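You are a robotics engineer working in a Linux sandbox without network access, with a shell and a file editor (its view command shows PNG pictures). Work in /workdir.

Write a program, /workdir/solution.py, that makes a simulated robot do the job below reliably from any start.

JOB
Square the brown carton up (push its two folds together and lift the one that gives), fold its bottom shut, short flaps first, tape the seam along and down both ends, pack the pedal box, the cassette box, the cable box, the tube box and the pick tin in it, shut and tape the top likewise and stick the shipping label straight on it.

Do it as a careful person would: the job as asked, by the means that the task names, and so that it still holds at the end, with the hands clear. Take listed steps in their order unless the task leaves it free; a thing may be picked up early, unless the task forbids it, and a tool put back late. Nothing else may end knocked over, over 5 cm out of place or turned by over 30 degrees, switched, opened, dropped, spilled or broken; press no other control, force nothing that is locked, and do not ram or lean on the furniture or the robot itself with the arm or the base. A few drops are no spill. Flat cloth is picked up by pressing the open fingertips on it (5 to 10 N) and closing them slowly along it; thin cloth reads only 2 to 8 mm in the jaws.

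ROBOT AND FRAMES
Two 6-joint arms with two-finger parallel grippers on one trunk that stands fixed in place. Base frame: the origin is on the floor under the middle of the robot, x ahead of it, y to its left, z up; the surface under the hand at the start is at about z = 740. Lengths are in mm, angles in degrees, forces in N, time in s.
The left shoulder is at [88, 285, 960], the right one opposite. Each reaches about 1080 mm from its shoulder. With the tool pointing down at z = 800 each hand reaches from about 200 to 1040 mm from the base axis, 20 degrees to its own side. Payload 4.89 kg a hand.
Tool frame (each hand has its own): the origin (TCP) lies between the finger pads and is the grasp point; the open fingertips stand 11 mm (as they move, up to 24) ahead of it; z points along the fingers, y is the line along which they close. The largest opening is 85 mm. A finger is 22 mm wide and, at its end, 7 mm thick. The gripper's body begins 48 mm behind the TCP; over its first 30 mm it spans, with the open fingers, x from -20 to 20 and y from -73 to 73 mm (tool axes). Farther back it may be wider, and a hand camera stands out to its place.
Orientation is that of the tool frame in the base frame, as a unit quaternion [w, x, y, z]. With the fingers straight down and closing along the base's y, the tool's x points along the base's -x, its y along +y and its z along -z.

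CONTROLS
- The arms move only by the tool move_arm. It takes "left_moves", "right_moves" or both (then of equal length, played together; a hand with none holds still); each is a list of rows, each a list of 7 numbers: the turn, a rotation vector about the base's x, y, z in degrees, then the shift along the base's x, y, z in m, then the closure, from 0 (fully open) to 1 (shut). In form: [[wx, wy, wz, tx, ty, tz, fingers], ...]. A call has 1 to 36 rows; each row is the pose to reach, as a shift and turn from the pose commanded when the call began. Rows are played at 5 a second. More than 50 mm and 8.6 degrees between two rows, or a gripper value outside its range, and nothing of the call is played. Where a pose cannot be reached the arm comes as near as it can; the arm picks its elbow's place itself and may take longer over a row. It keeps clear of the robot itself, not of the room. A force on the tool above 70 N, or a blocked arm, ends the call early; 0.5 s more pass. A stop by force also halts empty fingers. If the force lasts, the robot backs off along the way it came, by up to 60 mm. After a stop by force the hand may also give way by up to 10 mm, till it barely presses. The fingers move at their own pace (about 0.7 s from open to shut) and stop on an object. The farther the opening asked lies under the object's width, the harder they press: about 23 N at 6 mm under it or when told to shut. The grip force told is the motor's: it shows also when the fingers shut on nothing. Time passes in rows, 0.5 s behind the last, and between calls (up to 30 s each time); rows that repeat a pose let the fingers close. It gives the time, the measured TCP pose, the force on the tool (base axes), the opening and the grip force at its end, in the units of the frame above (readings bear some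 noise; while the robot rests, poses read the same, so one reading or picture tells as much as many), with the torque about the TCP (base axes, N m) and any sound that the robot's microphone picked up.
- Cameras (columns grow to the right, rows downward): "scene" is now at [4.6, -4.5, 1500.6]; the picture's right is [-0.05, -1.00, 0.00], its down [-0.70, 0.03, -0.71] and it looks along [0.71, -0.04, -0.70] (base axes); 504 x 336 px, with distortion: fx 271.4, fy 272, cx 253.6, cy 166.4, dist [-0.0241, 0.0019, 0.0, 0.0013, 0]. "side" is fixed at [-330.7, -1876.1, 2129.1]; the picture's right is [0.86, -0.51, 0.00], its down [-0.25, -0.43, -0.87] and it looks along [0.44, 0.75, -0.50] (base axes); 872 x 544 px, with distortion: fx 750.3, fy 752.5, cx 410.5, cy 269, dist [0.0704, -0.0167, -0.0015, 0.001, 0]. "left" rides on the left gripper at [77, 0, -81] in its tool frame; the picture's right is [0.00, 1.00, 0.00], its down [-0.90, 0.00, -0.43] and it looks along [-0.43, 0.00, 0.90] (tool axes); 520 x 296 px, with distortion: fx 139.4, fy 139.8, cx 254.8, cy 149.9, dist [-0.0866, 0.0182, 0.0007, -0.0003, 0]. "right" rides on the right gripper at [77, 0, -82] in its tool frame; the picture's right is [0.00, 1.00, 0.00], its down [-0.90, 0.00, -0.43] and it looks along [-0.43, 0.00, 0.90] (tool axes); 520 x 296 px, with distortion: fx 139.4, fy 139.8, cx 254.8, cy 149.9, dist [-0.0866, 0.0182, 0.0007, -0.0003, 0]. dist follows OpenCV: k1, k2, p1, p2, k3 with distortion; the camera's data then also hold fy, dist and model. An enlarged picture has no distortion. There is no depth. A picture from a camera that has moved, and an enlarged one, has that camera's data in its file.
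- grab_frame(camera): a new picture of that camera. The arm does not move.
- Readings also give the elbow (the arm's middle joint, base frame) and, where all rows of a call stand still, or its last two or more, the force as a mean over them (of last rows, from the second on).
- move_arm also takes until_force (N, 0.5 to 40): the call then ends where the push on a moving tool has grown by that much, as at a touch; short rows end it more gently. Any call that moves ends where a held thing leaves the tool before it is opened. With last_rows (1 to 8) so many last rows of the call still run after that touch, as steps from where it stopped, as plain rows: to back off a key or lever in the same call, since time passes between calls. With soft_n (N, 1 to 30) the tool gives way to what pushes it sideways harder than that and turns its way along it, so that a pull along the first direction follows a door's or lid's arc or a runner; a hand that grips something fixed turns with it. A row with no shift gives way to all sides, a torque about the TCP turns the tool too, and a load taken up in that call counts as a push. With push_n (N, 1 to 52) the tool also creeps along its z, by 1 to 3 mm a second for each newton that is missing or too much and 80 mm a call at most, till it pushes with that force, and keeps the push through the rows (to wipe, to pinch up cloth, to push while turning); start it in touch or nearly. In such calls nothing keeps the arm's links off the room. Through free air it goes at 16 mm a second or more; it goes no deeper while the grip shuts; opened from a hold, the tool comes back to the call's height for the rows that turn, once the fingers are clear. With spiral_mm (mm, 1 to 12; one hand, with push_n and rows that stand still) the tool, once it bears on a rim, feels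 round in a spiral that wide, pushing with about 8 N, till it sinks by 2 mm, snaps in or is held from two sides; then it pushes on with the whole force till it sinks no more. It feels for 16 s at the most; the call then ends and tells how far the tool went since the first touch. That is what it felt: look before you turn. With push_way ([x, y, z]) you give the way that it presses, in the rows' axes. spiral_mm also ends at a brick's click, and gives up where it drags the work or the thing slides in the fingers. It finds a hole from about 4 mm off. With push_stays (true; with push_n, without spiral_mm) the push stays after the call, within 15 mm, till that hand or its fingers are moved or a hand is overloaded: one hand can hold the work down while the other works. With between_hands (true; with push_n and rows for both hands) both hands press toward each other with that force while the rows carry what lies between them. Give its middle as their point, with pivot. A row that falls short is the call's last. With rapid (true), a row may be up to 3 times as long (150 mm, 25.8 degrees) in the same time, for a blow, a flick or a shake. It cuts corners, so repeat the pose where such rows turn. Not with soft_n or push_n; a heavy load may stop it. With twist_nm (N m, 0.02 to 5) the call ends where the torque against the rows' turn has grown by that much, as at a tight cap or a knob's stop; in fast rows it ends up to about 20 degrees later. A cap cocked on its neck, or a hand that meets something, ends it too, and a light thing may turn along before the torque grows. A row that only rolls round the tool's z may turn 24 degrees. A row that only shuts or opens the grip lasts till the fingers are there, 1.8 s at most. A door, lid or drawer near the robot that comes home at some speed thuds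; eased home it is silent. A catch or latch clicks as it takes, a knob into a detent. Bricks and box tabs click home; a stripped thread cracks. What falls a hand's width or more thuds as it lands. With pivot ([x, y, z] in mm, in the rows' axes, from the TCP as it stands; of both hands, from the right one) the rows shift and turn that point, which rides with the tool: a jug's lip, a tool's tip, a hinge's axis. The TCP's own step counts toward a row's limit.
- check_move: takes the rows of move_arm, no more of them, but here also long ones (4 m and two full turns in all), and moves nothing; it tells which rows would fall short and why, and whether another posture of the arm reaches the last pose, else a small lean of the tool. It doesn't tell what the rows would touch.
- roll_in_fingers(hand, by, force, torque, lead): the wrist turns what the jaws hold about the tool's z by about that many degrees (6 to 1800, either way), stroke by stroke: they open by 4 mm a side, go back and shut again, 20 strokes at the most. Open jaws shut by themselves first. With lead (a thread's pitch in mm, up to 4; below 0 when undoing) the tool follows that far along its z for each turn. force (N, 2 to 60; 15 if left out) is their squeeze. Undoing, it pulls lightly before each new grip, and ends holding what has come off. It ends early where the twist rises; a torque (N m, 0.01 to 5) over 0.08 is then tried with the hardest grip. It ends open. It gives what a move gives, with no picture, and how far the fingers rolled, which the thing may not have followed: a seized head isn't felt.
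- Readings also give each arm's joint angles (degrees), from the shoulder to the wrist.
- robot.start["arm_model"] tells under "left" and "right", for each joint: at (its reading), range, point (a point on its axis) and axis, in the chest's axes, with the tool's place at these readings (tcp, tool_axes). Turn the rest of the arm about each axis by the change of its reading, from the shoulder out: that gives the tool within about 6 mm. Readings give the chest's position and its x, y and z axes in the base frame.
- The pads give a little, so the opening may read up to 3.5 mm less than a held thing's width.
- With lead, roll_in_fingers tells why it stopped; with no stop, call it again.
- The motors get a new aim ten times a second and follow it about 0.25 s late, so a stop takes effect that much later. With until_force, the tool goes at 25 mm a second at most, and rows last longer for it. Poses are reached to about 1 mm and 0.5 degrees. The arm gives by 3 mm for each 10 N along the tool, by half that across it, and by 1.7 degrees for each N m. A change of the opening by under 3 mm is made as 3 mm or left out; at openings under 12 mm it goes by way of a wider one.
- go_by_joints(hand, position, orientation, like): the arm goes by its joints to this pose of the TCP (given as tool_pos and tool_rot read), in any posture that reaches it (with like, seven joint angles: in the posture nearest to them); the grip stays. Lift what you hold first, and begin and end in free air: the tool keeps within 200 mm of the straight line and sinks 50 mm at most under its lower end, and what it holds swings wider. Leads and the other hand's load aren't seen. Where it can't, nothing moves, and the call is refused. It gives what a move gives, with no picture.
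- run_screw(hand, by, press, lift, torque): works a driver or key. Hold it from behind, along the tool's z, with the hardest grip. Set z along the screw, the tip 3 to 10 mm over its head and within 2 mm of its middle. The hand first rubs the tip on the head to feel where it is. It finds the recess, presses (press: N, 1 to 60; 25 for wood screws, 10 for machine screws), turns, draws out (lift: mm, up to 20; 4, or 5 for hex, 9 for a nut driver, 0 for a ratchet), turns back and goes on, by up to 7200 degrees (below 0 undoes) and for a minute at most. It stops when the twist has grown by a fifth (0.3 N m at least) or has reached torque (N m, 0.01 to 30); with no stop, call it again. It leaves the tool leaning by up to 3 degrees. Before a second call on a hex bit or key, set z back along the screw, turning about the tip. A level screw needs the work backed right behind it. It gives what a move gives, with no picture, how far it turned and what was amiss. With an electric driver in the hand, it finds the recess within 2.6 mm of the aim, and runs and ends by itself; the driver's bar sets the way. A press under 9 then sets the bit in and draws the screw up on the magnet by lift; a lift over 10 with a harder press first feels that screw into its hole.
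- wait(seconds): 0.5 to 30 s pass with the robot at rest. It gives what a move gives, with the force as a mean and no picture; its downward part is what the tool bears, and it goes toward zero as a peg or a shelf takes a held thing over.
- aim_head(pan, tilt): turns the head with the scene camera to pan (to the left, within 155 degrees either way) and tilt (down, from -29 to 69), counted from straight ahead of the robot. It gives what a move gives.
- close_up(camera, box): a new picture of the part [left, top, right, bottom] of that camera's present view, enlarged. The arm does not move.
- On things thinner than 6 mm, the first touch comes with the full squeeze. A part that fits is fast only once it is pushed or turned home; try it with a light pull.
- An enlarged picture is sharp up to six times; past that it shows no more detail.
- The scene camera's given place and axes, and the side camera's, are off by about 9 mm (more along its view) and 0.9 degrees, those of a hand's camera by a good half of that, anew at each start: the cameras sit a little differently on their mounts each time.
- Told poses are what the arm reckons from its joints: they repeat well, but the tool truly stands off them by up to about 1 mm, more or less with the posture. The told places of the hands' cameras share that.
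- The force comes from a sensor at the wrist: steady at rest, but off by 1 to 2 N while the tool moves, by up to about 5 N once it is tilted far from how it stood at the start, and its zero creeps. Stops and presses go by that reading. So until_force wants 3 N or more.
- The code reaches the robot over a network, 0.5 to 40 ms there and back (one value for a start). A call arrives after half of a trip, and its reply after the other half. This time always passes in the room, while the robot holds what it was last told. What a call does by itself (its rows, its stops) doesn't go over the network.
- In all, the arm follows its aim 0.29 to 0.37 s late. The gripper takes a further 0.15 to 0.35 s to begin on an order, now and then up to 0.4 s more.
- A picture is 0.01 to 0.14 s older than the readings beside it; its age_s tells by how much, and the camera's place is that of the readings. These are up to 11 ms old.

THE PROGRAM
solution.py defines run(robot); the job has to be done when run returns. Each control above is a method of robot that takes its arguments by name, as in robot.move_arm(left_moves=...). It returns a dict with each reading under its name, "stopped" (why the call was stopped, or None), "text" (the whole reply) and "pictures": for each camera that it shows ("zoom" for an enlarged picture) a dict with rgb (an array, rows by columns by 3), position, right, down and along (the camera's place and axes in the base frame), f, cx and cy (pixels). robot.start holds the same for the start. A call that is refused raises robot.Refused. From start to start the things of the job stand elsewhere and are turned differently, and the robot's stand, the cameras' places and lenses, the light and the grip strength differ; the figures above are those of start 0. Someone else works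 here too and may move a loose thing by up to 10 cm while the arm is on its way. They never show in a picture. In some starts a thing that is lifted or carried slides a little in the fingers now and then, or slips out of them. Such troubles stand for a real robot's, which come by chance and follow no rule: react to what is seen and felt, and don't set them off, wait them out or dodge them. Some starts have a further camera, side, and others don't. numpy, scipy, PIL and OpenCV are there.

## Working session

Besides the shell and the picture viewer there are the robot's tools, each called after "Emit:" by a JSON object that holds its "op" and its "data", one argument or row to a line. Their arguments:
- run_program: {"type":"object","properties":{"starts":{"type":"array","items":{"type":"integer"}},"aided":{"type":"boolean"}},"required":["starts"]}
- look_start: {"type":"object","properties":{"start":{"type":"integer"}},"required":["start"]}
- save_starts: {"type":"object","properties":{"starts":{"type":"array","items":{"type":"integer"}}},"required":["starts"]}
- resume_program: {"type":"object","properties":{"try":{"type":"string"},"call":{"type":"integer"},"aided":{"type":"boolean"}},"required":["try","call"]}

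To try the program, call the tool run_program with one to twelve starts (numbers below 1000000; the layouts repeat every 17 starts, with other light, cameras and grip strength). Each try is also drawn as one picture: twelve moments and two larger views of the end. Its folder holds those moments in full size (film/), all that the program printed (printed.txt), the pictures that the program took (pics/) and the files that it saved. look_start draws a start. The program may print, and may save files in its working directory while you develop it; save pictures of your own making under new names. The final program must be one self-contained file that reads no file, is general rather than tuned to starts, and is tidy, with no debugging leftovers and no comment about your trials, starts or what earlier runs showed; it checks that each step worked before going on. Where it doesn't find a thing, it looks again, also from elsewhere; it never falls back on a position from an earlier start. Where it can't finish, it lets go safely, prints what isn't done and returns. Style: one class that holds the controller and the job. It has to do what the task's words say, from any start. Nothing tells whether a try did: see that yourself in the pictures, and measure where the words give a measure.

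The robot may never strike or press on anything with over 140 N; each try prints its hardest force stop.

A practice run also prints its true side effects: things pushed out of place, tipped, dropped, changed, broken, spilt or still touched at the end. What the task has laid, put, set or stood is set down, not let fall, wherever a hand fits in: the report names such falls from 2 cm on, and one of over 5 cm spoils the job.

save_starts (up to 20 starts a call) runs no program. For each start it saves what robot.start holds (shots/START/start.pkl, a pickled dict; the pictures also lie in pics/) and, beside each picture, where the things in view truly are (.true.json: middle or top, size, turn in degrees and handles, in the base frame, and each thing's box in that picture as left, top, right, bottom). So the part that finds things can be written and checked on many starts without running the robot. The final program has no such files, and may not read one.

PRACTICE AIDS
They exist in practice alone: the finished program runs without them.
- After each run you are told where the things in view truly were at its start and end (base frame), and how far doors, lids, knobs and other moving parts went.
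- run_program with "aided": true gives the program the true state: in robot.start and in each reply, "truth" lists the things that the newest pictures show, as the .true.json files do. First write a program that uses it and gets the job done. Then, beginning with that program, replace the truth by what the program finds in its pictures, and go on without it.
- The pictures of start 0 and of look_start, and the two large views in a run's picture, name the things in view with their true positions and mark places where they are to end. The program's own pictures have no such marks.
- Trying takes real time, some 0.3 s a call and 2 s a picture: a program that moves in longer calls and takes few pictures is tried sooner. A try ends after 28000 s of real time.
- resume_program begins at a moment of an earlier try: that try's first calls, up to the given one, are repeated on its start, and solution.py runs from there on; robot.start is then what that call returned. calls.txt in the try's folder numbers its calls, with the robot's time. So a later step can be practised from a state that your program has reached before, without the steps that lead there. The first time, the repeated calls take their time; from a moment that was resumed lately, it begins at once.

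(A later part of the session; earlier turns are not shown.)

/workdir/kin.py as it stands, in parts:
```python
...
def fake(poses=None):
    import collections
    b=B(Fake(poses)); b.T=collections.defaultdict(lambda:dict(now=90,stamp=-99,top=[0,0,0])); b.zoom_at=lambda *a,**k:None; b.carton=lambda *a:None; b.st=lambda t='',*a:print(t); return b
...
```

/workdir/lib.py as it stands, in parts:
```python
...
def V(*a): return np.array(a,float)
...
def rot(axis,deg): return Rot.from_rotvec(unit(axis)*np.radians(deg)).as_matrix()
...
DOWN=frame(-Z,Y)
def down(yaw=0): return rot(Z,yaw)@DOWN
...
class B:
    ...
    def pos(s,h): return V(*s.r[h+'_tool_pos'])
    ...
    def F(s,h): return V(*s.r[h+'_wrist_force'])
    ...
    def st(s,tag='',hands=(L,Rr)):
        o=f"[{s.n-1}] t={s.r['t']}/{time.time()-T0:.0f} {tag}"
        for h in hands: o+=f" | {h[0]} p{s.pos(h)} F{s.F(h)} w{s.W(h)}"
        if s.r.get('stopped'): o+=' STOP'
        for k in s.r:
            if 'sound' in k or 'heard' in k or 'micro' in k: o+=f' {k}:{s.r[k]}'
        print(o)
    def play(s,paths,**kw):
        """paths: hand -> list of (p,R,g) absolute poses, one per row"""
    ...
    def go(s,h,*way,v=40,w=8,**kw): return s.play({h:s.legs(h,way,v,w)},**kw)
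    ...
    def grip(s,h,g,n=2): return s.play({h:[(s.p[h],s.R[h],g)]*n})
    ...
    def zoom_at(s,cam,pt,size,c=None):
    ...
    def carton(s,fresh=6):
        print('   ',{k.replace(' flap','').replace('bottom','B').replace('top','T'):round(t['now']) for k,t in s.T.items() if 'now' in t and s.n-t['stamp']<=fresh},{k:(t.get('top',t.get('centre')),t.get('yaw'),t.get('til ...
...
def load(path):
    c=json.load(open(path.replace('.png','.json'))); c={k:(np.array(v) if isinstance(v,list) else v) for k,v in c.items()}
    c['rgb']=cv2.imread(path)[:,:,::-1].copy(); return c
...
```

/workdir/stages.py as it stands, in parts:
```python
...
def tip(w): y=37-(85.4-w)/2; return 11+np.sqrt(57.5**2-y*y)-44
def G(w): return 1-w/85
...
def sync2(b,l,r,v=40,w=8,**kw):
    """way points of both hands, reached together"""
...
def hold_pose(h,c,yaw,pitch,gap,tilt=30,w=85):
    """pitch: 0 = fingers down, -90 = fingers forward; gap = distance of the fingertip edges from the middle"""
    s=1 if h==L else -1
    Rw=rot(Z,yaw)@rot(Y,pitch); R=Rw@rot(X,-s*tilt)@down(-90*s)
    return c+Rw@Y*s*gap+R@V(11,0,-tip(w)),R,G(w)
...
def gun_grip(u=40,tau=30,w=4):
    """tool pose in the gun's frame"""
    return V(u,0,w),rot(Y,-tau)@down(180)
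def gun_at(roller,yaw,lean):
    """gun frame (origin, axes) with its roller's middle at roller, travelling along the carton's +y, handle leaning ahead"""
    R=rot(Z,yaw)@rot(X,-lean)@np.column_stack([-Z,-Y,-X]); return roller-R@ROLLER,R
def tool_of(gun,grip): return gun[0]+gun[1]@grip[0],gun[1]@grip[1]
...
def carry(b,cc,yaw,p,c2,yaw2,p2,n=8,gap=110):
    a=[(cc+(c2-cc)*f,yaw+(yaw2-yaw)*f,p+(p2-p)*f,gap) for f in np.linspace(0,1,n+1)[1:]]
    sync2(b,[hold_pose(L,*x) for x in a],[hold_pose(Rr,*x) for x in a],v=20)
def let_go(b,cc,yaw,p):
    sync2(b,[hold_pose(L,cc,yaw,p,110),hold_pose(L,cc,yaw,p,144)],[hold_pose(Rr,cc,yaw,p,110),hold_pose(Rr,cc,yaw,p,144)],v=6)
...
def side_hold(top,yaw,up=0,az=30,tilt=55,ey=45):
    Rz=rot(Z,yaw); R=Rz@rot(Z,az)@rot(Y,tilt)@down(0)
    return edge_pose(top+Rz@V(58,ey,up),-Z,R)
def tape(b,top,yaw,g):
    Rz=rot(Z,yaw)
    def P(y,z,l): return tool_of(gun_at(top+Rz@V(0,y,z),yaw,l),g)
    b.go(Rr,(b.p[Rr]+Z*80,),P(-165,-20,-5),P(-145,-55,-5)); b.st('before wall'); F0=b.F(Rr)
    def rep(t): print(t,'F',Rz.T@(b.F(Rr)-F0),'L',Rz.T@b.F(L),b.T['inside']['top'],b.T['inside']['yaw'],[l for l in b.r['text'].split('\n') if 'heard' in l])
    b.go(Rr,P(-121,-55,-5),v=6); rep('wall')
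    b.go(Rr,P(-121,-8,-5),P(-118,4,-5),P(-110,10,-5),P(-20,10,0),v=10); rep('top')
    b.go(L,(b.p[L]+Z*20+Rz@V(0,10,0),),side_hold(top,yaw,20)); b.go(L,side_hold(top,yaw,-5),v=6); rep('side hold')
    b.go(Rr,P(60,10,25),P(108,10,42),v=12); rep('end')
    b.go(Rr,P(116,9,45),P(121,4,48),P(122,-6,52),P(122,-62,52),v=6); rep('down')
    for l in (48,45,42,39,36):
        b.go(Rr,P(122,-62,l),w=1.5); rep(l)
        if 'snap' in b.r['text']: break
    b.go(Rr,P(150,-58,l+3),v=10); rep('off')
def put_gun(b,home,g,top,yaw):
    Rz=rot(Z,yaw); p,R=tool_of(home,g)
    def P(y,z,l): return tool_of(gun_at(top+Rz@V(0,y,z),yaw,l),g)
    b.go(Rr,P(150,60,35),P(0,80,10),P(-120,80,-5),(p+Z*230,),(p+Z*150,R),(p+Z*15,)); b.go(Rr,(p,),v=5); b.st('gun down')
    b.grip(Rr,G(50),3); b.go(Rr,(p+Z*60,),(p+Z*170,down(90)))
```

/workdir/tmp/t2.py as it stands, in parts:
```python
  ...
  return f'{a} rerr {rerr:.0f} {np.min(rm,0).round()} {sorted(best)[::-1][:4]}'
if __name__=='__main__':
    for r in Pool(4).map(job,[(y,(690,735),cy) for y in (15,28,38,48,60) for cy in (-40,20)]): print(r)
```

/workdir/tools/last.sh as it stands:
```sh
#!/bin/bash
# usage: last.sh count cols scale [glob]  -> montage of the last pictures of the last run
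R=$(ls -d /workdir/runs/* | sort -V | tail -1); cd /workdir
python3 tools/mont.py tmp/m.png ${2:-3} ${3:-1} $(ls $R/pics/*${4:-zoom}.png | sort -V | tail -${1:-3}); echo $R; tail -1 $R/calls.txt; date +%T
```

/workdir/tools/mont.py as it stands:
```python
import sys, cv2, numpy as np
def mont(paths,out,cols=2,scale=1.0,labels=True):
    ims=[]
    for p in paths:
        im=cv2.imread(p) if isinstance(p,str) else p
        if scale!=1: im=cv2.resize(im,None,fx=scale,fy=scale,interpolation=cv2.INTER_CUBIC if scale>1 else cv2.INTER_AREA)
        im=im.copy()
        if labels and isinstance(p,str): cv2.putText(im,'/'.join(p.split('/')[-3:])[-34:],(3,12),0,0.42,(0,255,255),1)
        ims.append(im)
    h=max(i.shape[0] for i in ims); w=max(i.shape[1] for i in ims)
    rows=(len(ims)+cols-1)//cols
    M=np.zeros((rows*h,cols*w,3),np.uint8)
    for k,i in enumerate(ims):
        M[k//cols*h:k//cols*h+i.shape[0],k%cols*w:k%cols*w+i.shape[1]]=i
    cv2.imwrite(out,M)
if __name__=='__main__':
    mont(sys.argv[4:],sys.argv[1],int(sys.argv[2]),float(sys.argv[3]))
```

Emit:
{"op": "resume_program", "data": {
  "try": "034_start0",
  "call": 49,
  "aided": true
}}

```text
start 0: the program ran to its end; ended at 153 s after 9 calls; force stops 0; side effects: none; picture: runs/035_start0/film.png
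truly, at the start (base frame, mm): pedal box middle [830.0, 388.0, 764.0], turned -84.0 degrees; brown carton inside top [718.0, 59.0, 818.0], turned -93.0 degrees; cassette box middle [740.0, 383.0, 780.0], turned -89.0 degrees; cable box middle [645.0, 387.0, 759.0], turned -83.0 degrees; tube box middle [807.0, 275.0, 762.0], turned 1.0 degrees; pick tin middle [667.0, 273.0, 755.0], turned 7.0 degrees; shipping label middle [735.0, -451.0, 815.0], turned -74.0 degrees; brown carton right bottom flap middle [670.0, -124.0, 744.0], turned to -0.0 degrees (shut 90.0, open 0.0); brown carton back bottom flap middle [667.0, -89.0, 751.0], turned to 0.0 degrees (shut 90.0, open 0.0); red tape gun middle [756.0, -267.0, 769.0], turned -5.0 degrees; brown carton back wall middle [756.0, -93.0, 751.0], turned to 178.0 degrees (shut 90.0, open 0.0); white order tray middle [738.0, 343.0, 746.0], turned -87.0 degrees; brown carton back top flap middle [845.0, -97.0, 751.0], turned to 0.0 degrees (shut 90.0, open 0.0); brown carton front bottom flap middle [674.0, 61.0, 742.0], turned to 0.0 degrees (shut 90.0, open 0.0); label feeder middle [738.0, -451.0, 777.0], turned -74.0 degrees; brown carton left bottom flap middle [680.0, 96.0, 748.0], turned to 0.0 degrees (shut 90.0, open 0.0)
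truly, at the end (base frame, mm): brown carton middle [650.0, -59.0, 866.0], turned -37.0 degrees; pedal box middle [830.0, 388.0, 764.0], turned -84.0 degrees; brown carton inside top [696.0, 3.0, 911.0], turned -37.0 degrees; cassette box middle [740.0, 383.0, 780.0], turned -89.0 degrees; cable box middle [645.0, 387.0, 759.0], turned -83.0 degrees; tube box middle [807.0, 275.0, 762.0], turned 1.0 degrees; pick tin middle [667.0, 273.0, 755.0], turned 7.0 degrees; shipping label middle [739.0, -455.0, 815.0], turned -78.0 degrees; brown carton left wall middle [607.0, 70.0, 866.0], turned to 89.9 degrees (shut 90.0, open 0.0); brown carton left bottom flap middle [638.0, 47.0, 913.0], turned to 89.7 degrees (shut 90.0, open 0.0); brown carton back bottom flap middle [720.0, 33.0, 917.0], turned to 89.7 degrees (shut 90.0, open 0.0); red tape gun middle [755.0, -268.0, 769.0], turned -6.0 degrees; brown carton left top flap middle [607.0, 70.0, 782.0], turned to 0.0 degrees (shut 90.0, open 0.0); brown carton back wall middle [743.0, 64.0, 866.0], turned to 90.1 degrees (shut 90.0, open 0.0); brown carton front bottom flap middle [673.0, -28.0, 917.0], turned to 89.8 degrees (shut 90.0, open 0.0); label feeder middle [742.0, -455.0, 777.0], turned -78.0 degrees
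truly, parts that move: brown carton right bottom flap turns from 90 (shut) to 0 (open) degrees: -0 at the start, -0 to 99.2 on the way, 89.7 at the end; brown carton back bottom flap turns from 90 (shut) to 0 (open) degrees: 0 at the start, -0.7 to 90.3 on the way, 89.7 at the end; brown carton back wall turns from 90 (shut) to 0 (open) degrees: 178 at the start, 88.7 to 178 on the way, 90.1 at the end; brown carton back top flap turns from 90 (shut) to 0 (open) degrees: 0 at the start, -0.3 to 0.8 on the way, 0.7 at the end; brown carton front bottom flap turns from 90 (shut) to 0 (open) degrees: 0 at the start, -1.5 to 89.8 on the way, 89.8 at the end; brown carton left bottom flap turns from 90 (shut) to 0 (open) degrees: 0 at the start, 0 to 98.4 on the way, 89.7 at the end; brown carton left wall turns from 90 (shut) to 0 (open) degrees: 88.5 at the start, 87.4 to 91.3 on the way, 89.9 at the end; brown carton right wall turns from 90 (shut) to 0 (open) degrees: 88.5 at the start, 87.4 to 91.3 on the way, 89.9 at the end
[4] t=142.4/144 gun down | l p[ 738.6  329.7 1047.5] F[ 0.2 -0.3  0.1] w0.0 | r p[ 705.9 -280.3  777.3] F[-3.3 -0.2 13.8] w22.1
```

```bash
cd /workdir && bash tools/last.sh 2 2 1
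```

```text
/workdir/runs/035_start0
58 152.8 s close_up
04:27:27
```

View /workdir/tmp/m.png

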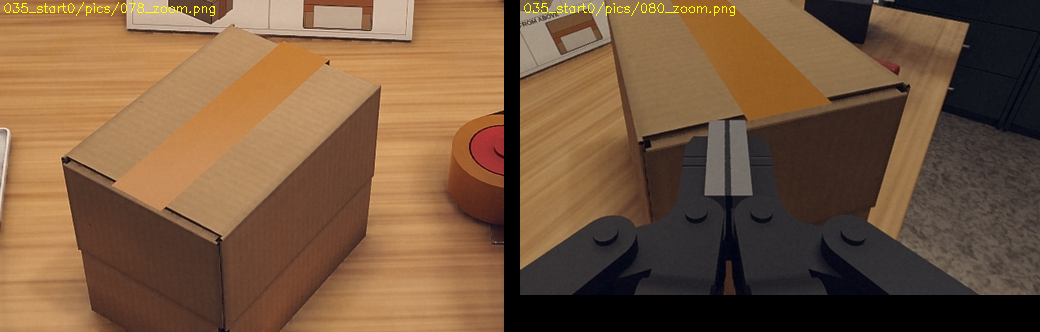

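```bash
cd /workdir
cat > solution.py <<'EOF'
import sys; sys.path.insert(0,'/workdir')
from stages import *
def run(robot,b=None):
    if b is None: b=B(robot)
    b.g[Rr]=G(8); b.g[L]=1; g=gun_grip(45,48,2); top=V(689,4,921); yaw=51; Rz=rot(Z,yaw)
    def P(y,z,l): return tool_of(gun_at(top+Rz@V(0,y,z),yaw,l),g)
    b.p[Rr],b.R[Rr]=P(108,10,42); b.p[L],b.R[L],_=side_hold(top,yaw,-5); F0=V(0.6,-0.9,-3.4)+Rz@V(.1,1.6,-.9)
    def rep(t): print(t,'F',Rz.T@(b.F(Rr)-F0),'L',Rz.T@b.F(L),Rz.T@(b.pos(L)-top),Rz.T@(V(*b.T['inside']['top'])-top),b.T['inside']['yaw'],b.T['back bottom flap']['now'],[l for l in b.r['text'].split('\n') if 'heard' in l])
    b.go(L,side_hold(top,yaw,-9)); rep('hold')
    for w in ((113,9,45),(117,8.5,47),(120,6,49),(122,2,52),(122,-4,52),(122,-14,52),(122,-30,52),(122,-45,52),(122,-62,52)):
        b.go(Rr,P(*w),v=4); rep(w)
EOF
```

```text
(no output)
```

Emit:
{"op": "resume_program", "data": {
  "try": "034_start0",
  "call": 43,
  "aided": true
}}

```text
start 0: the program ran to its end; ended at 130 s after 10 calls; force stops 0; side effects: wj carton back bottom is still touched; wj gun is still touched; picture: runs/036_start0/film.png
truly, at the start (base frame, mm): pedal box middle [830.0, 388.0, 764.0], turned -84.0 degrees; brown carton inside top [718.0, 59.0, 818.0], turned -93.0 degrees; cassette box middle [740.0, 383.0, 780.0], turned -89.0 degrees; cable box middle [645.0, 387.0, 759.0], turned -83.0 degrees; tube box middle [807.0, 275.0, 762.0], turned 1.0 degrees; pick tin middle [667.0, 273.0, 755.0], turned 7.0 degrees; shipping label middle [735.0, -451.0, 815.0], turned -74.0 degrees; brown carton right bottom flap middle [670.0, -124.0, 744.0], turned to -0.0 degrees (shut 90.0, open 0.0); brown carton back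 bottom flap middle [667.0, -89.0, 751.0], turned to 0.0 degrees (shut 90.0, open 0.0); red tape gun middle [756.0, -267.0, 769.0], turned -5.0 degrees; brown carton back wall middle [756.0, -93.0, 751.0], turned to 178.0 degrees (shut 90.0, open 0.0); white order tray middle [738.0, 343.0, 746.0], turned -87.0 degrees; brown carton back top flap middle [845.0, -97.0, 751.0], turned to 0.0 degrees (shut 90.0, open 0.0); brown carton front bottom flap middle [674.0, 61.0, 742.0], turned to 0.0 degrees (shut 90.0, open 0.0); label feeder middle [738.0, -451.0, 777.0], turned -74.0 degrees; brown carton left bottom flap middle [680.0, 96.0, 748.0], turned to 0.0 degrees (shut 90.0, open 0.0)
truly, at the end (base frame, mm): brown carton middle [651.0, -60.0, 866.0], turned -37.0 degrees; pedal box middle [830.0, 388.0, 764.0], turned -84.0 degrees; brown carton inside top [697.0, 2.0, 911.0], turned -37.0 degrees; cassette box middle [740.0, 383.0, 780.0], turned -89.0 degrees; cable box middle [645.0, 387.0, 759.0], turned -83.0 degrees; tube box middle [807.0, 275.0, 762.0], turned 1.0 degrees; pick tin middle [667.0, 273.0, 755.0], turned 7.0 degrees; shipping label middle [735.0, -451.0, 815.0], turned -74.0 degrees; red tape gun middle [532.0, 132.0, 986.0], turned -40.0 degrees; brown carton back bottom flap middle [720.0, 33.0, 917.0], turned to 89.8 degrees (shut 90.0, open 0.0); brown carton left bottom flap middle [638.0, 46.0, 913.0], turned to 89.7 degrees (shut 90.0, open 0.0); brown carton back wall middle [743.0, 64.0, 866.0], turned to 90.1 degrees (shut 90.0, open 0.0); brown carton left wall middle [607.0, 69.0, 866.0], turned to 89.9 degrees (shut 90.0, open 0.0); brown carton front bottom flap middle [674.0, -29.0, 917.0], turned to 89.8 degrees (shut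 90.0, open 0.0); brown carton right bottom flap middle [756.0, -42.0, 913.0], turned to 89.7 degrees (shut 90.0, open 0.0); brown carton back top flap middle [743.0, 63.0, 778.0], turned to 0.4 degrees (shut 90.0, open 0.0)
truly, parts that move: brown carton right bottom flap turns from 90 (shut) to 0 (open) degrees: -0 at the start, -0 to 99.2 on the way, 89.7 at the end; brown carton back bottom flap turns from 90 (shut) to 0 (open) degrees: 0 at the start, -0.7 to 90.3 on the way, 89.8 at the end; brown carton back wall turns from 90 (shut) to 0 (open) degrees: 178 at the start, 88.7 to 178 on the way, 90.1 at the end; brown carton back top flap turns from 90 (shut) to 0 (open) degrees: 0 at the start, -0.3 to 0.9 on the way, 0.4 at the end; brown carton front bottom flap turns from 90 (shut) to 0 (open) degrees: 0 at the start, -1.5 to 89.8 on the way, 89.8 at the end; brown carton left bottom flap turns from 90 (shut) to 0 (open) degrees: 0 at the start, 0 to 98.4 on the way, 89.7 at the end; brown carton left wall turns from 90 (shut) to 0 (open) degrees: 88.5 at the start, 87.4 to 91.3 on the way, 89.9 at the end; brown carton right wall turns from 90 (shut) to 0 (open) degrees: 88.5 at the start, 87.4 to 91.3 on the way, 89.9 at the end
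hold F [0.3 0.1 3. ] L [-0.2  1.7 15. ] [76.4 55.  20.2] [  0.8   0.6 -10. ] -39.0 89.8 []
(113, 9, 45) F [0.4 0.7 4.5] L [-0.3  1.3 14.6] [76.4 55.  20.2] [  0.8   0.6 -10. ] -39.0 89.8 []
(117, 8.5, 47) F [-0.1  1.9  2.3] L [-0.   1.  14.8] [76.5 55.  20.2] [  0.8   0.6 -10. ] -39.0 89.8 []
(120, 6, 49) F [0.  0.8 0.9] L [-0.3  1.7 15.2] [76.5 55.  20.2] [  0.8   0.6 -10. ] -39.0 89.8 []
(122, 2, 52) F [-0.   2.7  4.3] L [-0.6  1.1 14.7] [76.5 55.  20.2] [  0.8   0.6 -10. ] -39.0 89.8 []
(122, -4, 52) F [ 0.3  6.5 11.2] L [-0.1  0.3 14.2] [76.4 54.9 20.2] [  0.8   0.6 -10. ] -39.0 89.8 []
(122, -14, 52) F [ 0.7 15.1 23.8] L [ 0.2 -2.9 13.4] [76.2 54.5 20.2] [  1.4  -0.1 -10. ] -39.0 89.8 []
(122, -30, 52) F [ 0.  22.1 31.6] L [  0.1 -10.6  14.4] [75.5 53.3 20.1] [  2.2  -5.9 -10. ] -37.0 89.8 []
(122, -45, 52) F [0.5 0.3 0.1] L [ 0.6 -6.9 15.9] [76.3 53.1 19.8] [  3.5  -7.5 -10. ] -37.0 89.8 []
(122, -62, 52) F [0.1 0.7 0.1] L [ 0.5 -6.7 15.8] [76.3 53.1 19.8] [  3.5  -7.5 -10. ] -37.0 89.8 []
```

```bash
cd /workdir && python3 - <<'EOF'
s=open('solution.py').read()
a=s.index("    for w in ((113")
s=s[:a]+'''    for w in ((116,9,45),(124,9,48),(130,4,52),(130,-6,52),(122,-8,52),(122,-20,52),(122,-40,52),(122,-62,52)):
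        b.go(Rr,P(*w),v=4); rep(w)
    for l in (48,45,42,39,36):
        b.go(Rr,P(122,-62,l),w=1.5); rep(l)
        if 'snap' in b.r['text']: break
    b.go(Rr,P(150,-58,l+3),v=10); rep('off')
    b.go(L,(b.p[L]+V(30,60,60),),(V(740,330,1050),down(0)))
    b.go(Rr,P(150,60,35),P(0,80,10),P(-120,80,-5),(V(720,-330,1050),))
    b.cams=pickle.load(open('/workdir/shots/0/start.pkl','rb'))['pictures']; b.zoom_at('scene',top-Z*40,420)
'''
open('solution.py','w').write(s)
EOF
```

```text
(no output)
```

Emit:
{"op": "resume_program", "data": {
  "try": "034_start0",
  "call": 43,
  "aided": true
}}

```text
start 0: the program ran to its end; ended at 144 s after 16 calls; force stops 0; side effects: wj gun is still touched; picture: runs/037_start0/film.png
truly, at the start (base frame, mm): pedal box middle [830.0, 388.0, 764.0], turned -84.0 degrees; brown carton inside top [718.0, 59.0, 818.0], turned -93.0 degrees; cassette box middle [740.0, 383.0, 780.0], turned -89.0 degrees; cable box middle [645.0, 387.0, 759.0], turned -83.0 degrees; tube box middle [807.0, 275.0, 762.0], turned 1.0 degrees; pick tin middle [667.0, 273.0, 755.0], turned 7.0 degrees; shipping label middle [735.0, -451.0, 815.0], turned -74.0 degrees; brown carton right bottom flap middle [670.0, -124.0, 744.0], turned to -0.0 degrees (shut 90.0, open 0.0); brown carton back bottom flap middle [667.0, -89.0, 751.0], turned to 0.0 degrees (shut 90.0, open 0.0); red tape gun middle [756.0, -267.0, 769.0], turned -5.0 degrees; brown carton back wall middle [756.0, -93.0, 751.0], turned to 178.0 degrees (shut 90.0, open 0.0); white order tray middle [738.0, 343.0, 746.0], turned -87.0 degrees; brown carton back top flap middle [845.0, -97.0, 751.0], turned to 0.0 degrees (shut 90.0, open 0.0); brown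 carton front bottom flap middle [674.0, 61.0, 742.0], turned to 0.0 degrees (shut 90.0, open 0.0); label feeder middle [738.0, -451.0, 777.0], turned -74.0 degrees; brown carton left bottom flap middle [680.0, 96.0, 748.0], turned to 0.0 degrees (shut 90.0, open 0.0)
truly, at the end (base frame, mm): brown carton middle [645.0, -52.0, 866.0], turned -38.0 degrees; pedal box middle [830.0, 388.0, 764.0], turned -84.0 degrees; brown carton inside top [692.0, 9.0, 911.0], turned -38.0 degrees; cassette box middle [740.0, 383.0, 780.0], turned -89.0 degrees; cable box middle [645.0, 387.0, 759.0], turned -83.0 degrees; tube box middle [807.0, 275.0, 762.0], turned 1.0 degrees; pick tin middle [667.0, 273.0, 755.0], turned 7.0 degrees; shipping label middle [735.0, -451.0, 815.0], turned -74.0 degrees; red tape gun middle [732.0, -338.0, 999.0], turned 145.0 degrees; label feeder middle [738.0, -451.0, 777.0], turned -74.0 degrees; white order tray middle [738.0, 343.0, 746.0], turned -87.0 degrees; brown carton back wall middle [740.0, 69.0, 866.0], turned to 90.1 degrees (shut 90.0, open 0.0); brown carton back bottom flap middle [717.0, 39.0, 917.0], turned to 89.8 degrees (shut 90.0, open 0.0); brown carton right bottom flap middle [750.0, -37.0, 913.0], turned to 89.7 degrees (shut 90.0, open 0.0); brown carton left bottom flap middle [635.0, 54.0, 913.0], turned to 89.7 degrees (shut 90.0, open 0.0); brown carton right wall middle [780.0, -61.0, 866.0], turned to 89.9 degrees (shut 90.0, open 0.0)
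truly, parts that move: brown carton right bottom flap turns from 90 (shut) to 0 (open) degrees: -0 at the start, -0 to 89.7 on the way, 89.7 at the end; brown carton back bottom flap turns from 90 (shut) to 0 (open) degrees: 0 at the start, 0 to 89.8 on the way, 89.8 at the end; brown carton back wall turns from 90 (shut) to 0 (open) degrees: 178 at the start, 90.1 to 178 on the way, 90.1 at the end; brown carton back top flap turns from 90 (shut) to 0 (open) degrees: 0 at the start, 0 to 1 on the way, 1 at the end; brown carton front bottom flap turns from 90 (shut) to 0 (open) degrees: 0 at the start, 0 to 89.8 on the way, 89.7 at the end; brown carton left bottom flap turns from 90 (shut) to 0 (open) degrees: 0 at the start, 0 to 89.7 on the way, 89.7 at the end; brown carton left wall turns from 90 (shut) to 0 (open) degrees: 89.9 at the start, 89.9 to 89.9 on the way, 89.9 at the end; brown carton left top flap turns from 90 (shut) to 0 (open) degrees: 0 at the start, 0 to 0 on the way, 0 at the end
hold F [0.3 0.1 3. ] L [-0.2  1.7 15. ] [76.4 55.  20.2] [  0.8   0.6 -10. ] -39.0 89.8 []
(116, 9, 45) F [0.3 1.1 2.2] L [-0.4  1.1 15. ] [76.4 55.  20.2] [  0.8   0.6 -10. ] -39.0 89.8 []
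(124, 9, 48) F [ 0.3 -0.1 -0.1] L [-0.6  1.3 15.2] [76.5 55.  20.2] [  0.8   0.6 -10. ] -39.0 89.8 []
(130, 4, 52) F [0.3 0.5 0.2] L [-0.4  1.1 15.2] [76.5 55.  20.2] [  0.8   0.6 -10. ] -39.0 89.8 []
(130, -6, 52) F [-0.1  0.3  0.2] L [-0.4  1.3 15.1] [76.5 55.  20.2] [  0.8   0.6 -10. ] -39.0 89.8 []
(122, -8, 52) F [-0.   5.3  0.2] L [-0.1 -1.4 14.8] [76.3 54.4 20.1] [  1.4  -0.1 -10. ] -39.0 89.8 ['heard: rip']
(122, -20, 52) F [0.1 4.8 0.6] L [-0.4 -1.6 14.6] [76.3 54.4 20.1] [  1.4  -0.1 -10. ] -39.0 89.8 ['heard: rip']
(122, -40, 52) F [0.2 4.8 1.2] L [-0.2 -1.6 14.6] [76.2 54.3 20.1] [  1.4  -0.1 -10. ] -39.0 89.8 ['heard: rip']
(122, -62, 52) F [0.3 4.6 0.6] L [-0.7 -1.8 14.7] [76.2 54.3 20.1] [  1.4  -0.1 -10. ] -39.0 89.8 []
48 F [-0.2  5.2 -0.6] L [-0.3 -1.7 14.6] [76.2 54.3 20.1] [  1.4  -0.1 -10. ] -39.0 89.8 []
45 F [0.5 4.4 0.3] L [-0.4 -2.2 14.4] [76.2 54.2 20.1] [  1.4  -0.1 -10. ] -39.0 89.8 []
42 F [ 0.2  6.3 -0.3] L [-0.6 -3.1 14.7] [76.2 54.2 20.1] [  1.4  -0.1 -10. ] -39.0 89.8 ['heard: snap']
off F [0.2 0.1 0.3] L [-0.7 -3.5 14.7] [76.4 54.3 20.1] [  1.4  -0.1 -10. ] -39.0 89.8 []
```

```bash
cd /workdir && bash tools/last.sh 1 1 1
```

```text
/workdir/runs/037_start0
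59 143.8 s close_up
04:32:24
```

View /workdir/tmp/m.png

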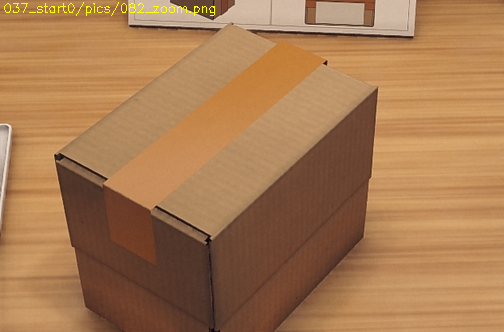

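```bash
cd /workdir
python3 - <<'EOF'
s=open('stages.py').read()
s=s.replace("b.go(L,side_hold(top,yaw,-5),v=6)","b.go(L,side_hold(top,yaw,-9),v=6)")
s=s.replace("b.go(Rr,P(116,9,45),P(121,4,48),P(122,-6,52),P(122,-62,52),v=6); rep('down')","b.go(Rr,P(116,9,45),P(124,9,48),P(131,4,52),P(131,-6,52),P(122,-8,52),P(122,-55,52),v=6); rep('down')")
s=s.replace("P(122,-62,l)","P(122,-55,l)").replace("P(150,-58,l+3)","P(150,-52,l+3)")
s=s[:s.index('def put_gun')]+'''def put_gun(b,home,g):
    p,R=tool_of(home,g)
    b.go(Rr,(p+Z*290,),(p+Z*200,R),(p+Z*15,)); b.go(Rr,(p-Z*3,),v=5,until_force=4); b.st('gun down')
    b.grip(Rr,G(50),3); b.go(Rr,(p+Z*60,),(p+Z*200,),(p+Z*220,down(90)))
def seize(b,c,yaw,pitch,high=False):
    l,r=hold_pose(L,c,yaw,pitch,140),hold_pose(Rr,c,yaw,pitch,140)
    if high: sync2(b,[(l[0]+Z*130,l[1],0),l],[(r[0]+Z*130,r[1],0),r])
    else: sync2(b,[l],[r])
    carry(b,c,yaw,pitch,c,yaw,pitch,n=1); b.st('seized')
def flip(b,c,yaw,c2,yaw2):
    seize(b,c+Z*866,yaw,-60,True)
    carry(b,c+Z*866,yaw,-60,c+Z*897,yaw,-60,n=2); carry(b,c+Z*897,yaw,-60,c2+Z*897,0,30,n=12); carry(b,c2+Z*897,0,30,c2+Z*818,0,30,n=8); let_go(b,c2+Z*818,0,30); b.carton(1)
    carry(b,c2+Z*818,0,30,c2+Z*818,0,-60,gap=140,n=12); seize(b,c2+Z*818,0,-60)
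    carry(b,c2+Z*818,0,-60,c2+Z*850,0,-60,n=2); carry(b,c2+Z*850,0,-60,c2+Z*850,0,30,n=12); carry(b,c2+Z*850,0,30,c2+Z*795,0,30,n=6); let_go(b,c2+Z*795,0,30); b.carton(1)
    carry(b,c2+Z*795,0,30,c2+Z*795,0,-20,gap=140); seize(b,c2+Z*795,0,-20)
    carry(b,c2+Z*795,0,-20,c2+Z*801,0,-20,n=1); carry(b,c2+Z*801,0,-20,c2+Z*801,yaw2,-20); carry(b,c2+Z*801,yaw2,-20,c2+Z*795,yaw2,-20,n=2); let_go(b,c2+Z*795,yaw2,-20); b.carton(1)
def splay(b,c,yaw,amount=65):
    Rz=rot(Z,yaw); ex,ey=Rz@X,Rz@Y
    def pinch(h,up=0,a=0,w=30):
        s=1 if h==L else -1; T=Rz@rot(Y,s*a)
        return c+ex*74*s+ey*35*s+Z*846+T@V(2*s,0,45+24+up),T@down(-90*s),G(w)
    sync2(b,[(b.p[L]+Z*150,),pinch(L,55),pinch(L)],[(b.p[Rr]+Z*150,),pinch(Rr,55),pinch(Rr)]); b.st('straddle')
    b.play({h:[(b.p[h],b.R[h],1)]*3 for h in (L,Rr)}); b.st('pinched')
    b.go(Rr,*[pinch(Rr,0,a,0) for a in np.linspace(0,amount,10)[1:]]); b.st('bent'); b.carton(1)
    b.play({h:[(b.p[h],b.R[h],G(30))]*3 for h in (L,Rr)})
    sync2(b,[pinch(L,20),pinch(L,60)],[pinch(Rr,15,amount-12),pinch(Rr,60,amount-20)]); b.carton(1)
    b.go(Rr,(V(600,-300,1050),down(90)))
# name, width, height, grip depth, place of the inner/lower edge, lean, floor
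ITEMS=[('pedal box',55,40,28,36,15,748),('cassette box',36,72,25,-66,-18,748),('cable box',50,30,18,-36,-8,744),('tube box',36,36,24,47,15,788),('pick tin',42,22,16,-32,0,774)]
def pack(b,c,yaw,which=range(5)):
    Rz=rot(Z,yaw)
    for i in which:
        name,w,h,deep,edge,lean,floor=ITEMS[i]; t=b.T[name]; p=V(*t['centre'][:2],744+h-deep+tip(w))
        a=(t['yaw']+90)%180-90; R=down(a)
        b.go(L,(V(*b.p[L][:2],1020),),(V(*p[:2],1020),R,G(w+16)),(p+Z*50,),(p,)); b.grip(L,G(w-8),4); F0=b.F(L)
        b.go(L,(p+Z*20,),v=10); b.st(name+' lifted',[L])
        R=Rz@rot(X,lean)@DOWN; side=1 if (lean>0 or lean==0) else -1
        if name=='cable box': side=1; R=Rz@rot(X,-8)@DOWN; q=c+Rz@Y*(edge+w)+Z*floor-R@V(0,w/2,h-deep+tip(w))
        else: q=c+Rz@Y*edge+Z*floor-R@V(0,-side*w/2,h-deep+tip(w))
        top=q-R[:,2]*(1000-q[2])/-R[2,2]
        b.go(L,(V(*p[:2],1000),),(top,R),(q-R[:,2]*25,)); r=b.go(L,(q-Z*3,),v=8,until_force=4); b.st(f'set {q}',[L])
        b.grip(L,G(w+8),3); b.go(L,(q-R[:,2]*40,),v=10); b.go(L,(top,))
        print('   ',{k:((Rz.T@(V(*t['centre'])-c)).round(),t['yaw']-yaw,t['tilt']) for k,t in b.T.items() if k in [x[0] for x in ITEMS[:i+1]]},b.T['inside']['top'],b.T['inside']['yaw'])
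'''
open('stages.py','w').write(s)
EOF
cat > solution.py <<'EOF'
import sys; sys.path.insert(0,'/workdir')
from stages import *
def run(robot,b=None,c2=V(700,0,0)):
    if b is None: b=B(robot)
    b.cams=pickle.load(open('/workdir/shots/0/start.pkl','rb'))['pictures']
    b.g[Rr]=G(8); b.g[L]=1; g=gun_grip(45,48,2)
    put_gun(b,(V(661,-276,769),rot(Z,-5)),g)
    flip(b,V(692,9,0),52,c2,50)
    c=V(*b.T['inside']['top'][:2],0); yaw=(b.T['inside']['yaw']+90)%180; print(b.T['inside'])
    splay(b,c,yaw); b.zoom_at('scene',c+Z*850,450)
    c=V(*b.T['inside']['top'][:2],0); yaw=(b.T['inside']['yaw']+90)%180; print(b.T['inside'])
    pack(b,c,yaw); b.go(L,(V(700,330,1050),)); b.zoom_at('scene',c+Z*850,450)
if __name__=='__main__':
    from kin import *
    g=gun_grip(45,48,2); top=V(696,2,921)
    for c in (V(700,0,0),V(735,20,0)):
        print('===',c)
        b=fake({L:[(V(740,330,1050),down(0))],Rr:[(V(700,-276,950),down(90)),tool_of(gun_at(top,51,0),g),(V(720,-330,1050),tool_of(gun_at(top,51,-5),g)[1])]})
        for t in pickle.load(open('shots/0/start.pkl','rb'))['truth'] if 0 else json.load(open('shots/0/pics/000_scene.true.json'))['things']: b.T[t['name']]=t
        b.T['inside']=dict(top=list(c),yaw=-40); run(None,b,c)
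EOF
python3 solution.py | grep -E "FAKE|===|rror"
```

```text
=== [700.   0.   0.]
   FAKE call 1 | r j6 margin 0 err 0 low 874 at [ 706. -280.  786.]
   FAKE call 2 | r j6 margin 0 err 0 low 856 at [ 706. -280.  768.]
   FAKE call 3 | r j6 margin 0 err 0 low 856 at [ 706. -280.  768.]
   FAKE call 4 | r j6 margin 0 err 0 low 888 at [ 706. -280.  991.]
   FAKE call 5 | r j6 margin 17 err 0 low 930 at [812. -89. 868.]
   FAKE call 6 | r j6 margin 19 err 0 low 930 at [788. -71. 868.]
=== [735.  20.   0.]
   FAKE call 1 | r j6 margin 0 err 0 low 874 at [ 706. -280.  786.]
   FAKE call 2 | r j6 margin 0 err 0 low 856 at [ 706. -280.  768.]
   FAKE call 3 | r j6 margin 0 err 0 low 856 at [ 706. -280.  768.]
   FAKE call 4 | r j6 margin 0 err 0 low 888 at [ 706. -280.  991.]
   FAKE call 5 | r j6 margin 17 err 0 low 930 at [812. -89. 868.]
   FAKE call 6 | r j6 margin 19 err 0 low 930 at [788. -71. 868.]
   FAKE call 39 | l j3 margin 15 err 0 low 956 at [740. 383. 814.]
```

Emit:
{"op": "resume_program", "data": {
  "try": "037_start0",
  "call": 59,
  "aided": true
}}

```text
start 0: the program ran to its end; ended at 304 s after 73 calls; force stops 0; side effects: pedal box was let fall 4 cm into its place; cable box was let fall 3 cm into its place; picture: runs/038_start0/film.png
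truly, at the start (base frame, mm): pedal box middle [830.0, 388.0, 764.0], turned -84.0 degrees; brown carton inside top [718.0, 59.0, 818.0], turned -93.0 degrees; cassette box middle [740.0, 383.0, 780.0], turned -89.0 degrees; cable box middle [645.0, 387.0, 759.0], turned -83.0 degrees; tube box middle [807.0, 275.0, 762.0], turned 1.0 degrees; pick tin middle [667.0, 273.0, 755.0], turned 7.0 degrees; shipping label middle [735.0, -451.0, 815.0], turned -74.0 degrees; brown carton right bottom flap middle [670.0, -124.0, 744.0], turned to -0.0 degrees (shut 90.0, open 0.0); brown carton back bottom flap middle [667.0, -89.0, 751.0], turned to 0.0 degrees (shut 90.0, open 0.0); red tape gun middle [756.0, -267.0, 769.0], turned -5.0 degrees; brown carton back wall middle [756.0, -93.0, 751.0], turned to 178.0 degrees (shut 90.0, open 0.0); white order tray middle [738.0, 343.0, 746.0], turned -87.0 degrees; brown carton back top flap middle [845.0, -97.0, 751.0], turned to 0.0 degrees (shut 90.0, open 0.0); brown carton front bottom flap middle [674.0, 61.0, 742.0], turned to 0.0 degrees (shut 90.0, open 0.0); label feeder middle [738.0, -451.0, 777.0], turned -74.0 degrees; brown carton left bottom flap middle [680.0, 96.0, 748.0], turned to 0.0 degrees (shut 90.0, open 0.0)
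truly, at the end (base frame, mm): brown carton middle [620.0, -18.0, 895.0], turned -78.0 degrees; pedal box middle [732.0, 53.0, 760.0], turned 11.0 degrees; cassette box middle [748.0, -77.0, 776.0], turned 0.0 degrees; cable box middle [739.0, -7.0, 755.0], turned 6.0 degrees; tube box middle [746.0, 63.0, 798.0], turned 0.0 degrees; pick tin middle [746.0, -10.0, 781.0], turned 0.0 degrees; shipping label middle [735.0, -451.0, 815.0], turned -74.0 degrees; brown carton right top flap middle [560.0, -145.0, 819.0], turned to 0.3 degrees (shut 90.0, open 0.0); brown carton right wall middle [643.0, -128.0, 818.0], turned to 89.8 degrees (shut 90.0, open 0.0); white order tray middle [738.0, 343.0, 746.0], turned -87.0 degrees; brown carton front top flap middle [533.0, -36.0, 896.0], turned to -0.6 degrees (shut 90.0, open 0.0); brown carton right bottom flap middle [681.0, -81.0, 819.0], turned to 89.7 degrees (shut 90.0, open 0.0); red tape gun middle [757.0, -268.0, 769.0], turned -6.0 degrees; label feeder middle [738.0, -451.0, 777.0], turned -74.0 degrees; brown carton left wall middle [597.0, 91.0, 818.0], turned to 89.8 degrees (shut 90.0, open 0.0); brown carton left bottom flap middle [651.0, 64.0, 819.0], turned to 89.7 degrees (shut 90.0, open 0.0)
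truly, parts that move: brown carton right bottom flap turns from 90 (shut) to 0 (open) degrees: -0 at the start, -0 to 89.7 on the way, 89.7 at the end; brown carton back bottom flap turns from 90 (shut) to 0 (open) degrees: 0 at the start, 0 to 89.8 on the way, 89.4 at the end; brown carton back wall turns from 90 (shut) to 0 (open) degrees: 178 at the start, 90.1 to 178 on the way, 90.2 at the end; brown carton back top flap turns from 90 (shut) to 0 (open) degrees: 0 at the start, 0 to 7.2 on the way, 7.2 at the end; brown carton front bottom flap turns from 90 (shut) to 0 (open) degrees: 0 at the start, 0 to 89.8 on the way, 89.6 at the end; brown carton left bottom flap turns from 90 (shut) to 0 (open) degrees: 0 at the start, 0 to 89.7 on the way, 89.7 at the end; brown carton left wall turns from 90 (shut) to 0 (open) degrees: 89.9 at the start, 89.8 to 89.9 on the way, 89.8 at the end; brown carton left top flap turns from 90 (shut) to 0 (open) degrees: 0 at the start, 0 to 0 on the way, 0 at the end
p[821.7  35.8 914.8] F[0.2 0.  0.5] w0.0 | r p[669.9 -33.2 914.8] F[ 0.4 -0.1  0.5] w0.0
[27] t=205.0/103 bent | l p[821.8  35.9 914.8] F[ 0.2 -0.4  0.2] w0.0 | r p[608.1 -33.8 873.6] F[-0.9  1.3 -0.3] w0.0
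    {'back wall': 90, 'right B': 90, 'left B': 90, 'right T': 0, 'front T': 1, 'front B': 90, 'left wall': 90, 'left T': 0, 'back T': 7} {'brown carton': ([783.0, 13.0, 892.0], -82.0, 140)}
    {'back wall': 90, 'right B': 90, 'left B': 90, 'right wall': 90, 'right T': 0, 'front T': -1, 'front B': 90, 'left T': 0, 'back T': 7} {'brown carton': ([725.0, 5.0, 903.0], -82.0, 160)}
{'name': 'brown carton inside', 'top': [746.0, 1.0, 897.0], 'size': [208.0, 138.0], 'yaw': -90.0, 'stamp': 8}
[34] t=218.2/115 pedal box lifted | l p[829.8 388.4 795.9] F[ 0.8  0.1 -2.4] w55.2
[36] t=224.2/120 set [746.   55.2 786.2] | l p[744.8  46.7 816.8] F[-0.5 -1.5  5.1] w54.7 STOP
    {'pedal box': (array([-13.,  51., 760.]), 11.0, 0)} [746.0, 1.0, 897.0] -90.0
[42] t=236.8/129 cassette box lifted | l p[741.1 384.4 831.5] F[ 0.7  0.3 -1.3] w35.5
[44] t=243.6/136 set [746.  -60.4 820.3] | l p[746.8 -56.8 822.9] F[ 0.9 -0.7  0.1] w35.5 STOP
    {'pedal box': (array([-13.,  51., 760.]), 11.0, 0), 'cassette box': (array([  1., -79., 776.]), 0.0, 0)} [746.0, 1.0, 897.0] -90.0
[50] t=256.2/146 cable box lifted | l p[645.  386.3 797.4] F[ 0.8  0.  -1.3] w49.3
[52] t=262.3/152 set [746.   -5.1 780.3] | l p[747.1  -1.6 814.2] F[ 0.4 -0.3  4.6] w49.3 STOP
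    {'pedal box': (array([-14.,  52., 760.]), 11.0, 0), 'cassette box': (array([  2., -78., 776.]), 0.0, 0), 'cable box': (array([ -7.,  -8., 755.]), 6.0, 0)} [746.0, 1.0, 897.0] -90.0
[58] t=274.0/162 tube box lifted | l p[805.8 275.7 796.8] F[ 0.1 -0.2 -1. ] w35.5
[60] t=279.8/168 set [746.   56.3 826.6] | l p[745.4  56.6 822. ] F[ 0.2 -0.1  1. ] w35.5
    {'pedal box': (array([-14.,  52., 760.]), 11.0, 0), 'cassette box': (array([  2., -78., 776.]), 0.0, 0), 'cable box': (array([ -7.,  -8., 755.]), 6.0, 0), 'tube box': (array([  0.,  62., 798.]), 0.0, 0)} [746.0, 1.0, 897.0] -90.0
[66] t=291.4/177 pick tin lifted | l p[666.7 273.3 790.6] F[ 0.6  0.5 -0.9] w41.9
[68] t=297.2/182 set [746.  -10.  802.4] | l p[744.7  -9.7 815.9] F[0.2 0.6 0.8] w41.9 STOP
    {'pedal box': (array([-14.,  52., 760.]), 11.0, 0), 'cassette box': (array([  2., -78., 776.]), 0.0, 0), 'cable box': (array([ -7.,  -8., 755.]), 6.0, 0), 'tube box': (array([  0.,  62., 798.]), 0.0, 0), 'pick tin': (array([  0., -11., 781.]), 0.0, 0)} [746.0, 1.0, 897.0] -90.0
```

```bash
cd /workdir && bash tools/last.sh 2 2 1; cut -c1-330 runs/038_start0/printed.txt | head -24
```

```text
/workdir/runs/038_start0
132 304.0 s close_up
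04:37:40
[2] t=151.4/58 gun down | l p[ 740.5  330.1 1050. ] F[ 0.1 -0.1  0.1] w0.0 | r p[ 706.  -280.3  771.1] F[-1.   1.4 -2. ] w22.1 STOP
[6] t=162.3/65 seized | l p[588.9  84.2 867.8] F[-5.7  4.3 -1.3] w85.6 | r p[790.4 -73.1 868.3] F[ 7.9 -6.9  1.5] w85.1
    {'back B': 90, 'right B': 90, 'left B': 90, 'right wall': 90, 'right T': 0, 'front B': 90, 'left wall': 90, 'left T': 0} {'brown carton': ([701.0, 0.0, 895.0], -90.0, 180)}
[13] t=178.2/80 seized | l p[696.2 128.3 820. ] F[ 2.2  7.8 -0.9] w85.1 | r p[ 696.5 -127.4  819.6] F[  0.1 -10.3   0.4] w85.6
    {'back B': 90, 'right B': 90, 'left B': 90, 'right wall': 90, 'right T': 0, 'front B': 90, 'left wall': 90, 'left T': 0} {'brown carton': ([778.0, 0.0, 792.0], -90.0, 90)}
[20] t=190.6/91 seized | l p[698.8 128.2 798.6] F[ 1.   8.8 -1.1] w85.1 | r p[ 698.3 -127.3  798.1] F[  0.5 -10.9  -0.5] w85.1
    {'back B': 90, 'right B': 90, 'left B': 90, 'right wall': 90, 'right T': 0, 'front B': 90, 'left wall': 90, 'left T': 0} {'brown carton': ([751.0, 61.0, 792.0], -40.0, 90)}
{'name': 'brown carton inside', 'top': [746.0, 1.0, 897.0], 'size': [208.0, 138.0], 'yaw': -90.0, 'stamp': 8}
[25] t=200.5/100 straddle | l p[821.7  35.7 914.9] F[ 0.  -0.1  0.4] w29.6 | r p[670.  -33.2 914.8] F[0.5 0.  0.6] w30.4
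[26] t=202.3/101 pinched | l p[821.7  35.8 914.8] F[0.2 0.  0.5] w0.0 | r p[669.9 -33.2 914.8] F[ 0.4 -0.1  0.5] w0.0
[27] t=205.0/103 bent | l p[821.8  35.9 914.8] F[ 0.2 -0.4  0.2] w0.0 | r p[608.1 -33.8 873.6] F[-0.9  1.3 -0.3] w0.0
    {'back wall': 90, 'right B': 90, 'left B': 90, 'right T': 0, 'front T': 1, 'front B': 90, 'left wall': 90, 'left T': 0, 'back T': 7} {'brown carton': ([783.0, 13.0, 892.0], -82.0, 140)}
    {'back wall': 90, 'right B': 90, 'left B': 90, 'right wall': 90, 'right T': 0, 'front T': -1, 'front B': 90, 'left T': 0, 'back T': 7} {'brown carton': ([725.0, 5.0, 903.0], -82.0, 160)}
{'name': 'brown carton inside', 'top': [746.0, 1.0, 897.0], 'size': [208.0, 138.0], 'yaw': -90.0, 'stamp': 8}
[34] t=218.2/115 pedal box lifted | l p[829.8 388.4 795.9] F[ 0.8  0.1 -2.4] w55.2
[36] t=224.2/120 set [746.   55.2 786.2] | l p[744.8  46.7 816.8] F[-0.5 -1.5  5.1] w54.7 STOP
    {'pedal box': (array([-13.,  51., 760.]), 11.0, 0)} [746.0, 1.0, 897.0] -90.0
[42] t=236.8/129 cassette box lifted | l p[741.1 384.4 831.5] F[ 0.7  0.3 -1.3] w35.5
[44] t=243.6/136 set [746.  -60.4 820.3] | l p[746.8 -56.8 822.9] F[ 0.9 -0.7  0.1] w35.5 STOP
    {'pedal box': (array([-13.,  51., 760.]), 11.0, 0), 'cassette box': (array([  1., -79., 776.]), 0.0, 0)} [746.0, 1.0, 897.0] -90.0
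[50] t=256.2/146 cable box lifted | l p[645.  386.3 797.4] F[ 0.8  0.  -1.3] w49.3
[52] t=262.3/152 set [746.   -5.1 780.3] | l p[747.1  -1.6 814.2] F[ 0.4 -0.3  4.6] w49.3 STOP
    {'pedal box': (array([-14.,  52., 760.]), 11.0, 0), 'cassette box': (array([  2., -78., 776.]), 0.0, 0), 'cable box': (array([ -7.,  -8., 755.]), 6.0, 0)} [746.0, 1.0, 897.0] -90.0
[58] t=274.0/162 tube box lifted | l p[805.8 275.7 796.8] F[ 0.1 -0.2 -1. ] w35.5
```

View /workdir/tmp/m.png

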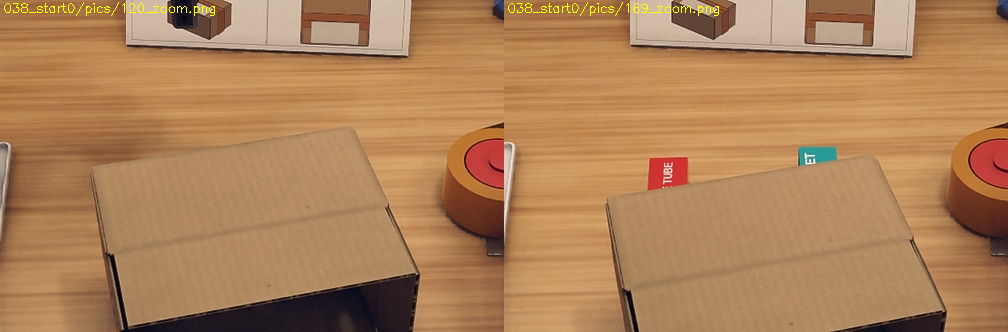

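```bash
cd /workdir
python3 - <<'EOF'
s=open('stages.py').read()
s=s.replace("Z*846+T@","Z*843.5+T@").replace(",b.T['inside']['top'],b.T['inside']['yaw'])\n",",pose(b))\n")
s+='''def pose(b):
    """middle and yaw of the standing carton from the freshest wall"""
    k=max(('brown carton','back wall','left wall','right wall'),key=lambda k:(b.T.get(k,{'stamp':-1})['stamp'],k=='brown carton')); t=b.T[k]; p=V(*t['centre'][:2],0)
    if k!='brown carton': return k,p
    yaw=(t['yaw']+90)%180; ex=rot(Z,yaw)@X
    return p-ex*76*np.sign((p-V(700,0,0))@ex),yaw
'''
open('stages.py','w').write(s)
EOF
sed -n 82,85p runs/038_start0/calls.txt
cat > solution.py <<'EOF'
import sys; sys.path.insert(0,'/workdir')
from stages import *
def run(robot,b=None,c2=V(700,0,0)):
    if b is None: b=B(robot)
    b.cams=pickle.load(open('/workdir/shots/0/start.pkl','rb'))['pictures']
    for t in json.load(open('/workdir/shots/0/pics/000_scene.true.json'))['things']:
        if 'carton' not in t['name']: b.T[t['name']]=dict(t,stamp=0)
    c,yaw=V(702,3,0),50
    splay(b,c,yaw); b.zoom_at('scene',c+Z*850,450); print(pose(b))
    pack(b,c,yaw); b.go(L,(V(700,330,1050),)); b.zoom_at('scene',c+Z*850,450); b.carton()
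EOF
```

```text
82 194.8 s move_arm
83 196.8 s move_arm
84 200.5 s move_arm
85 202.3 s move_arm
```

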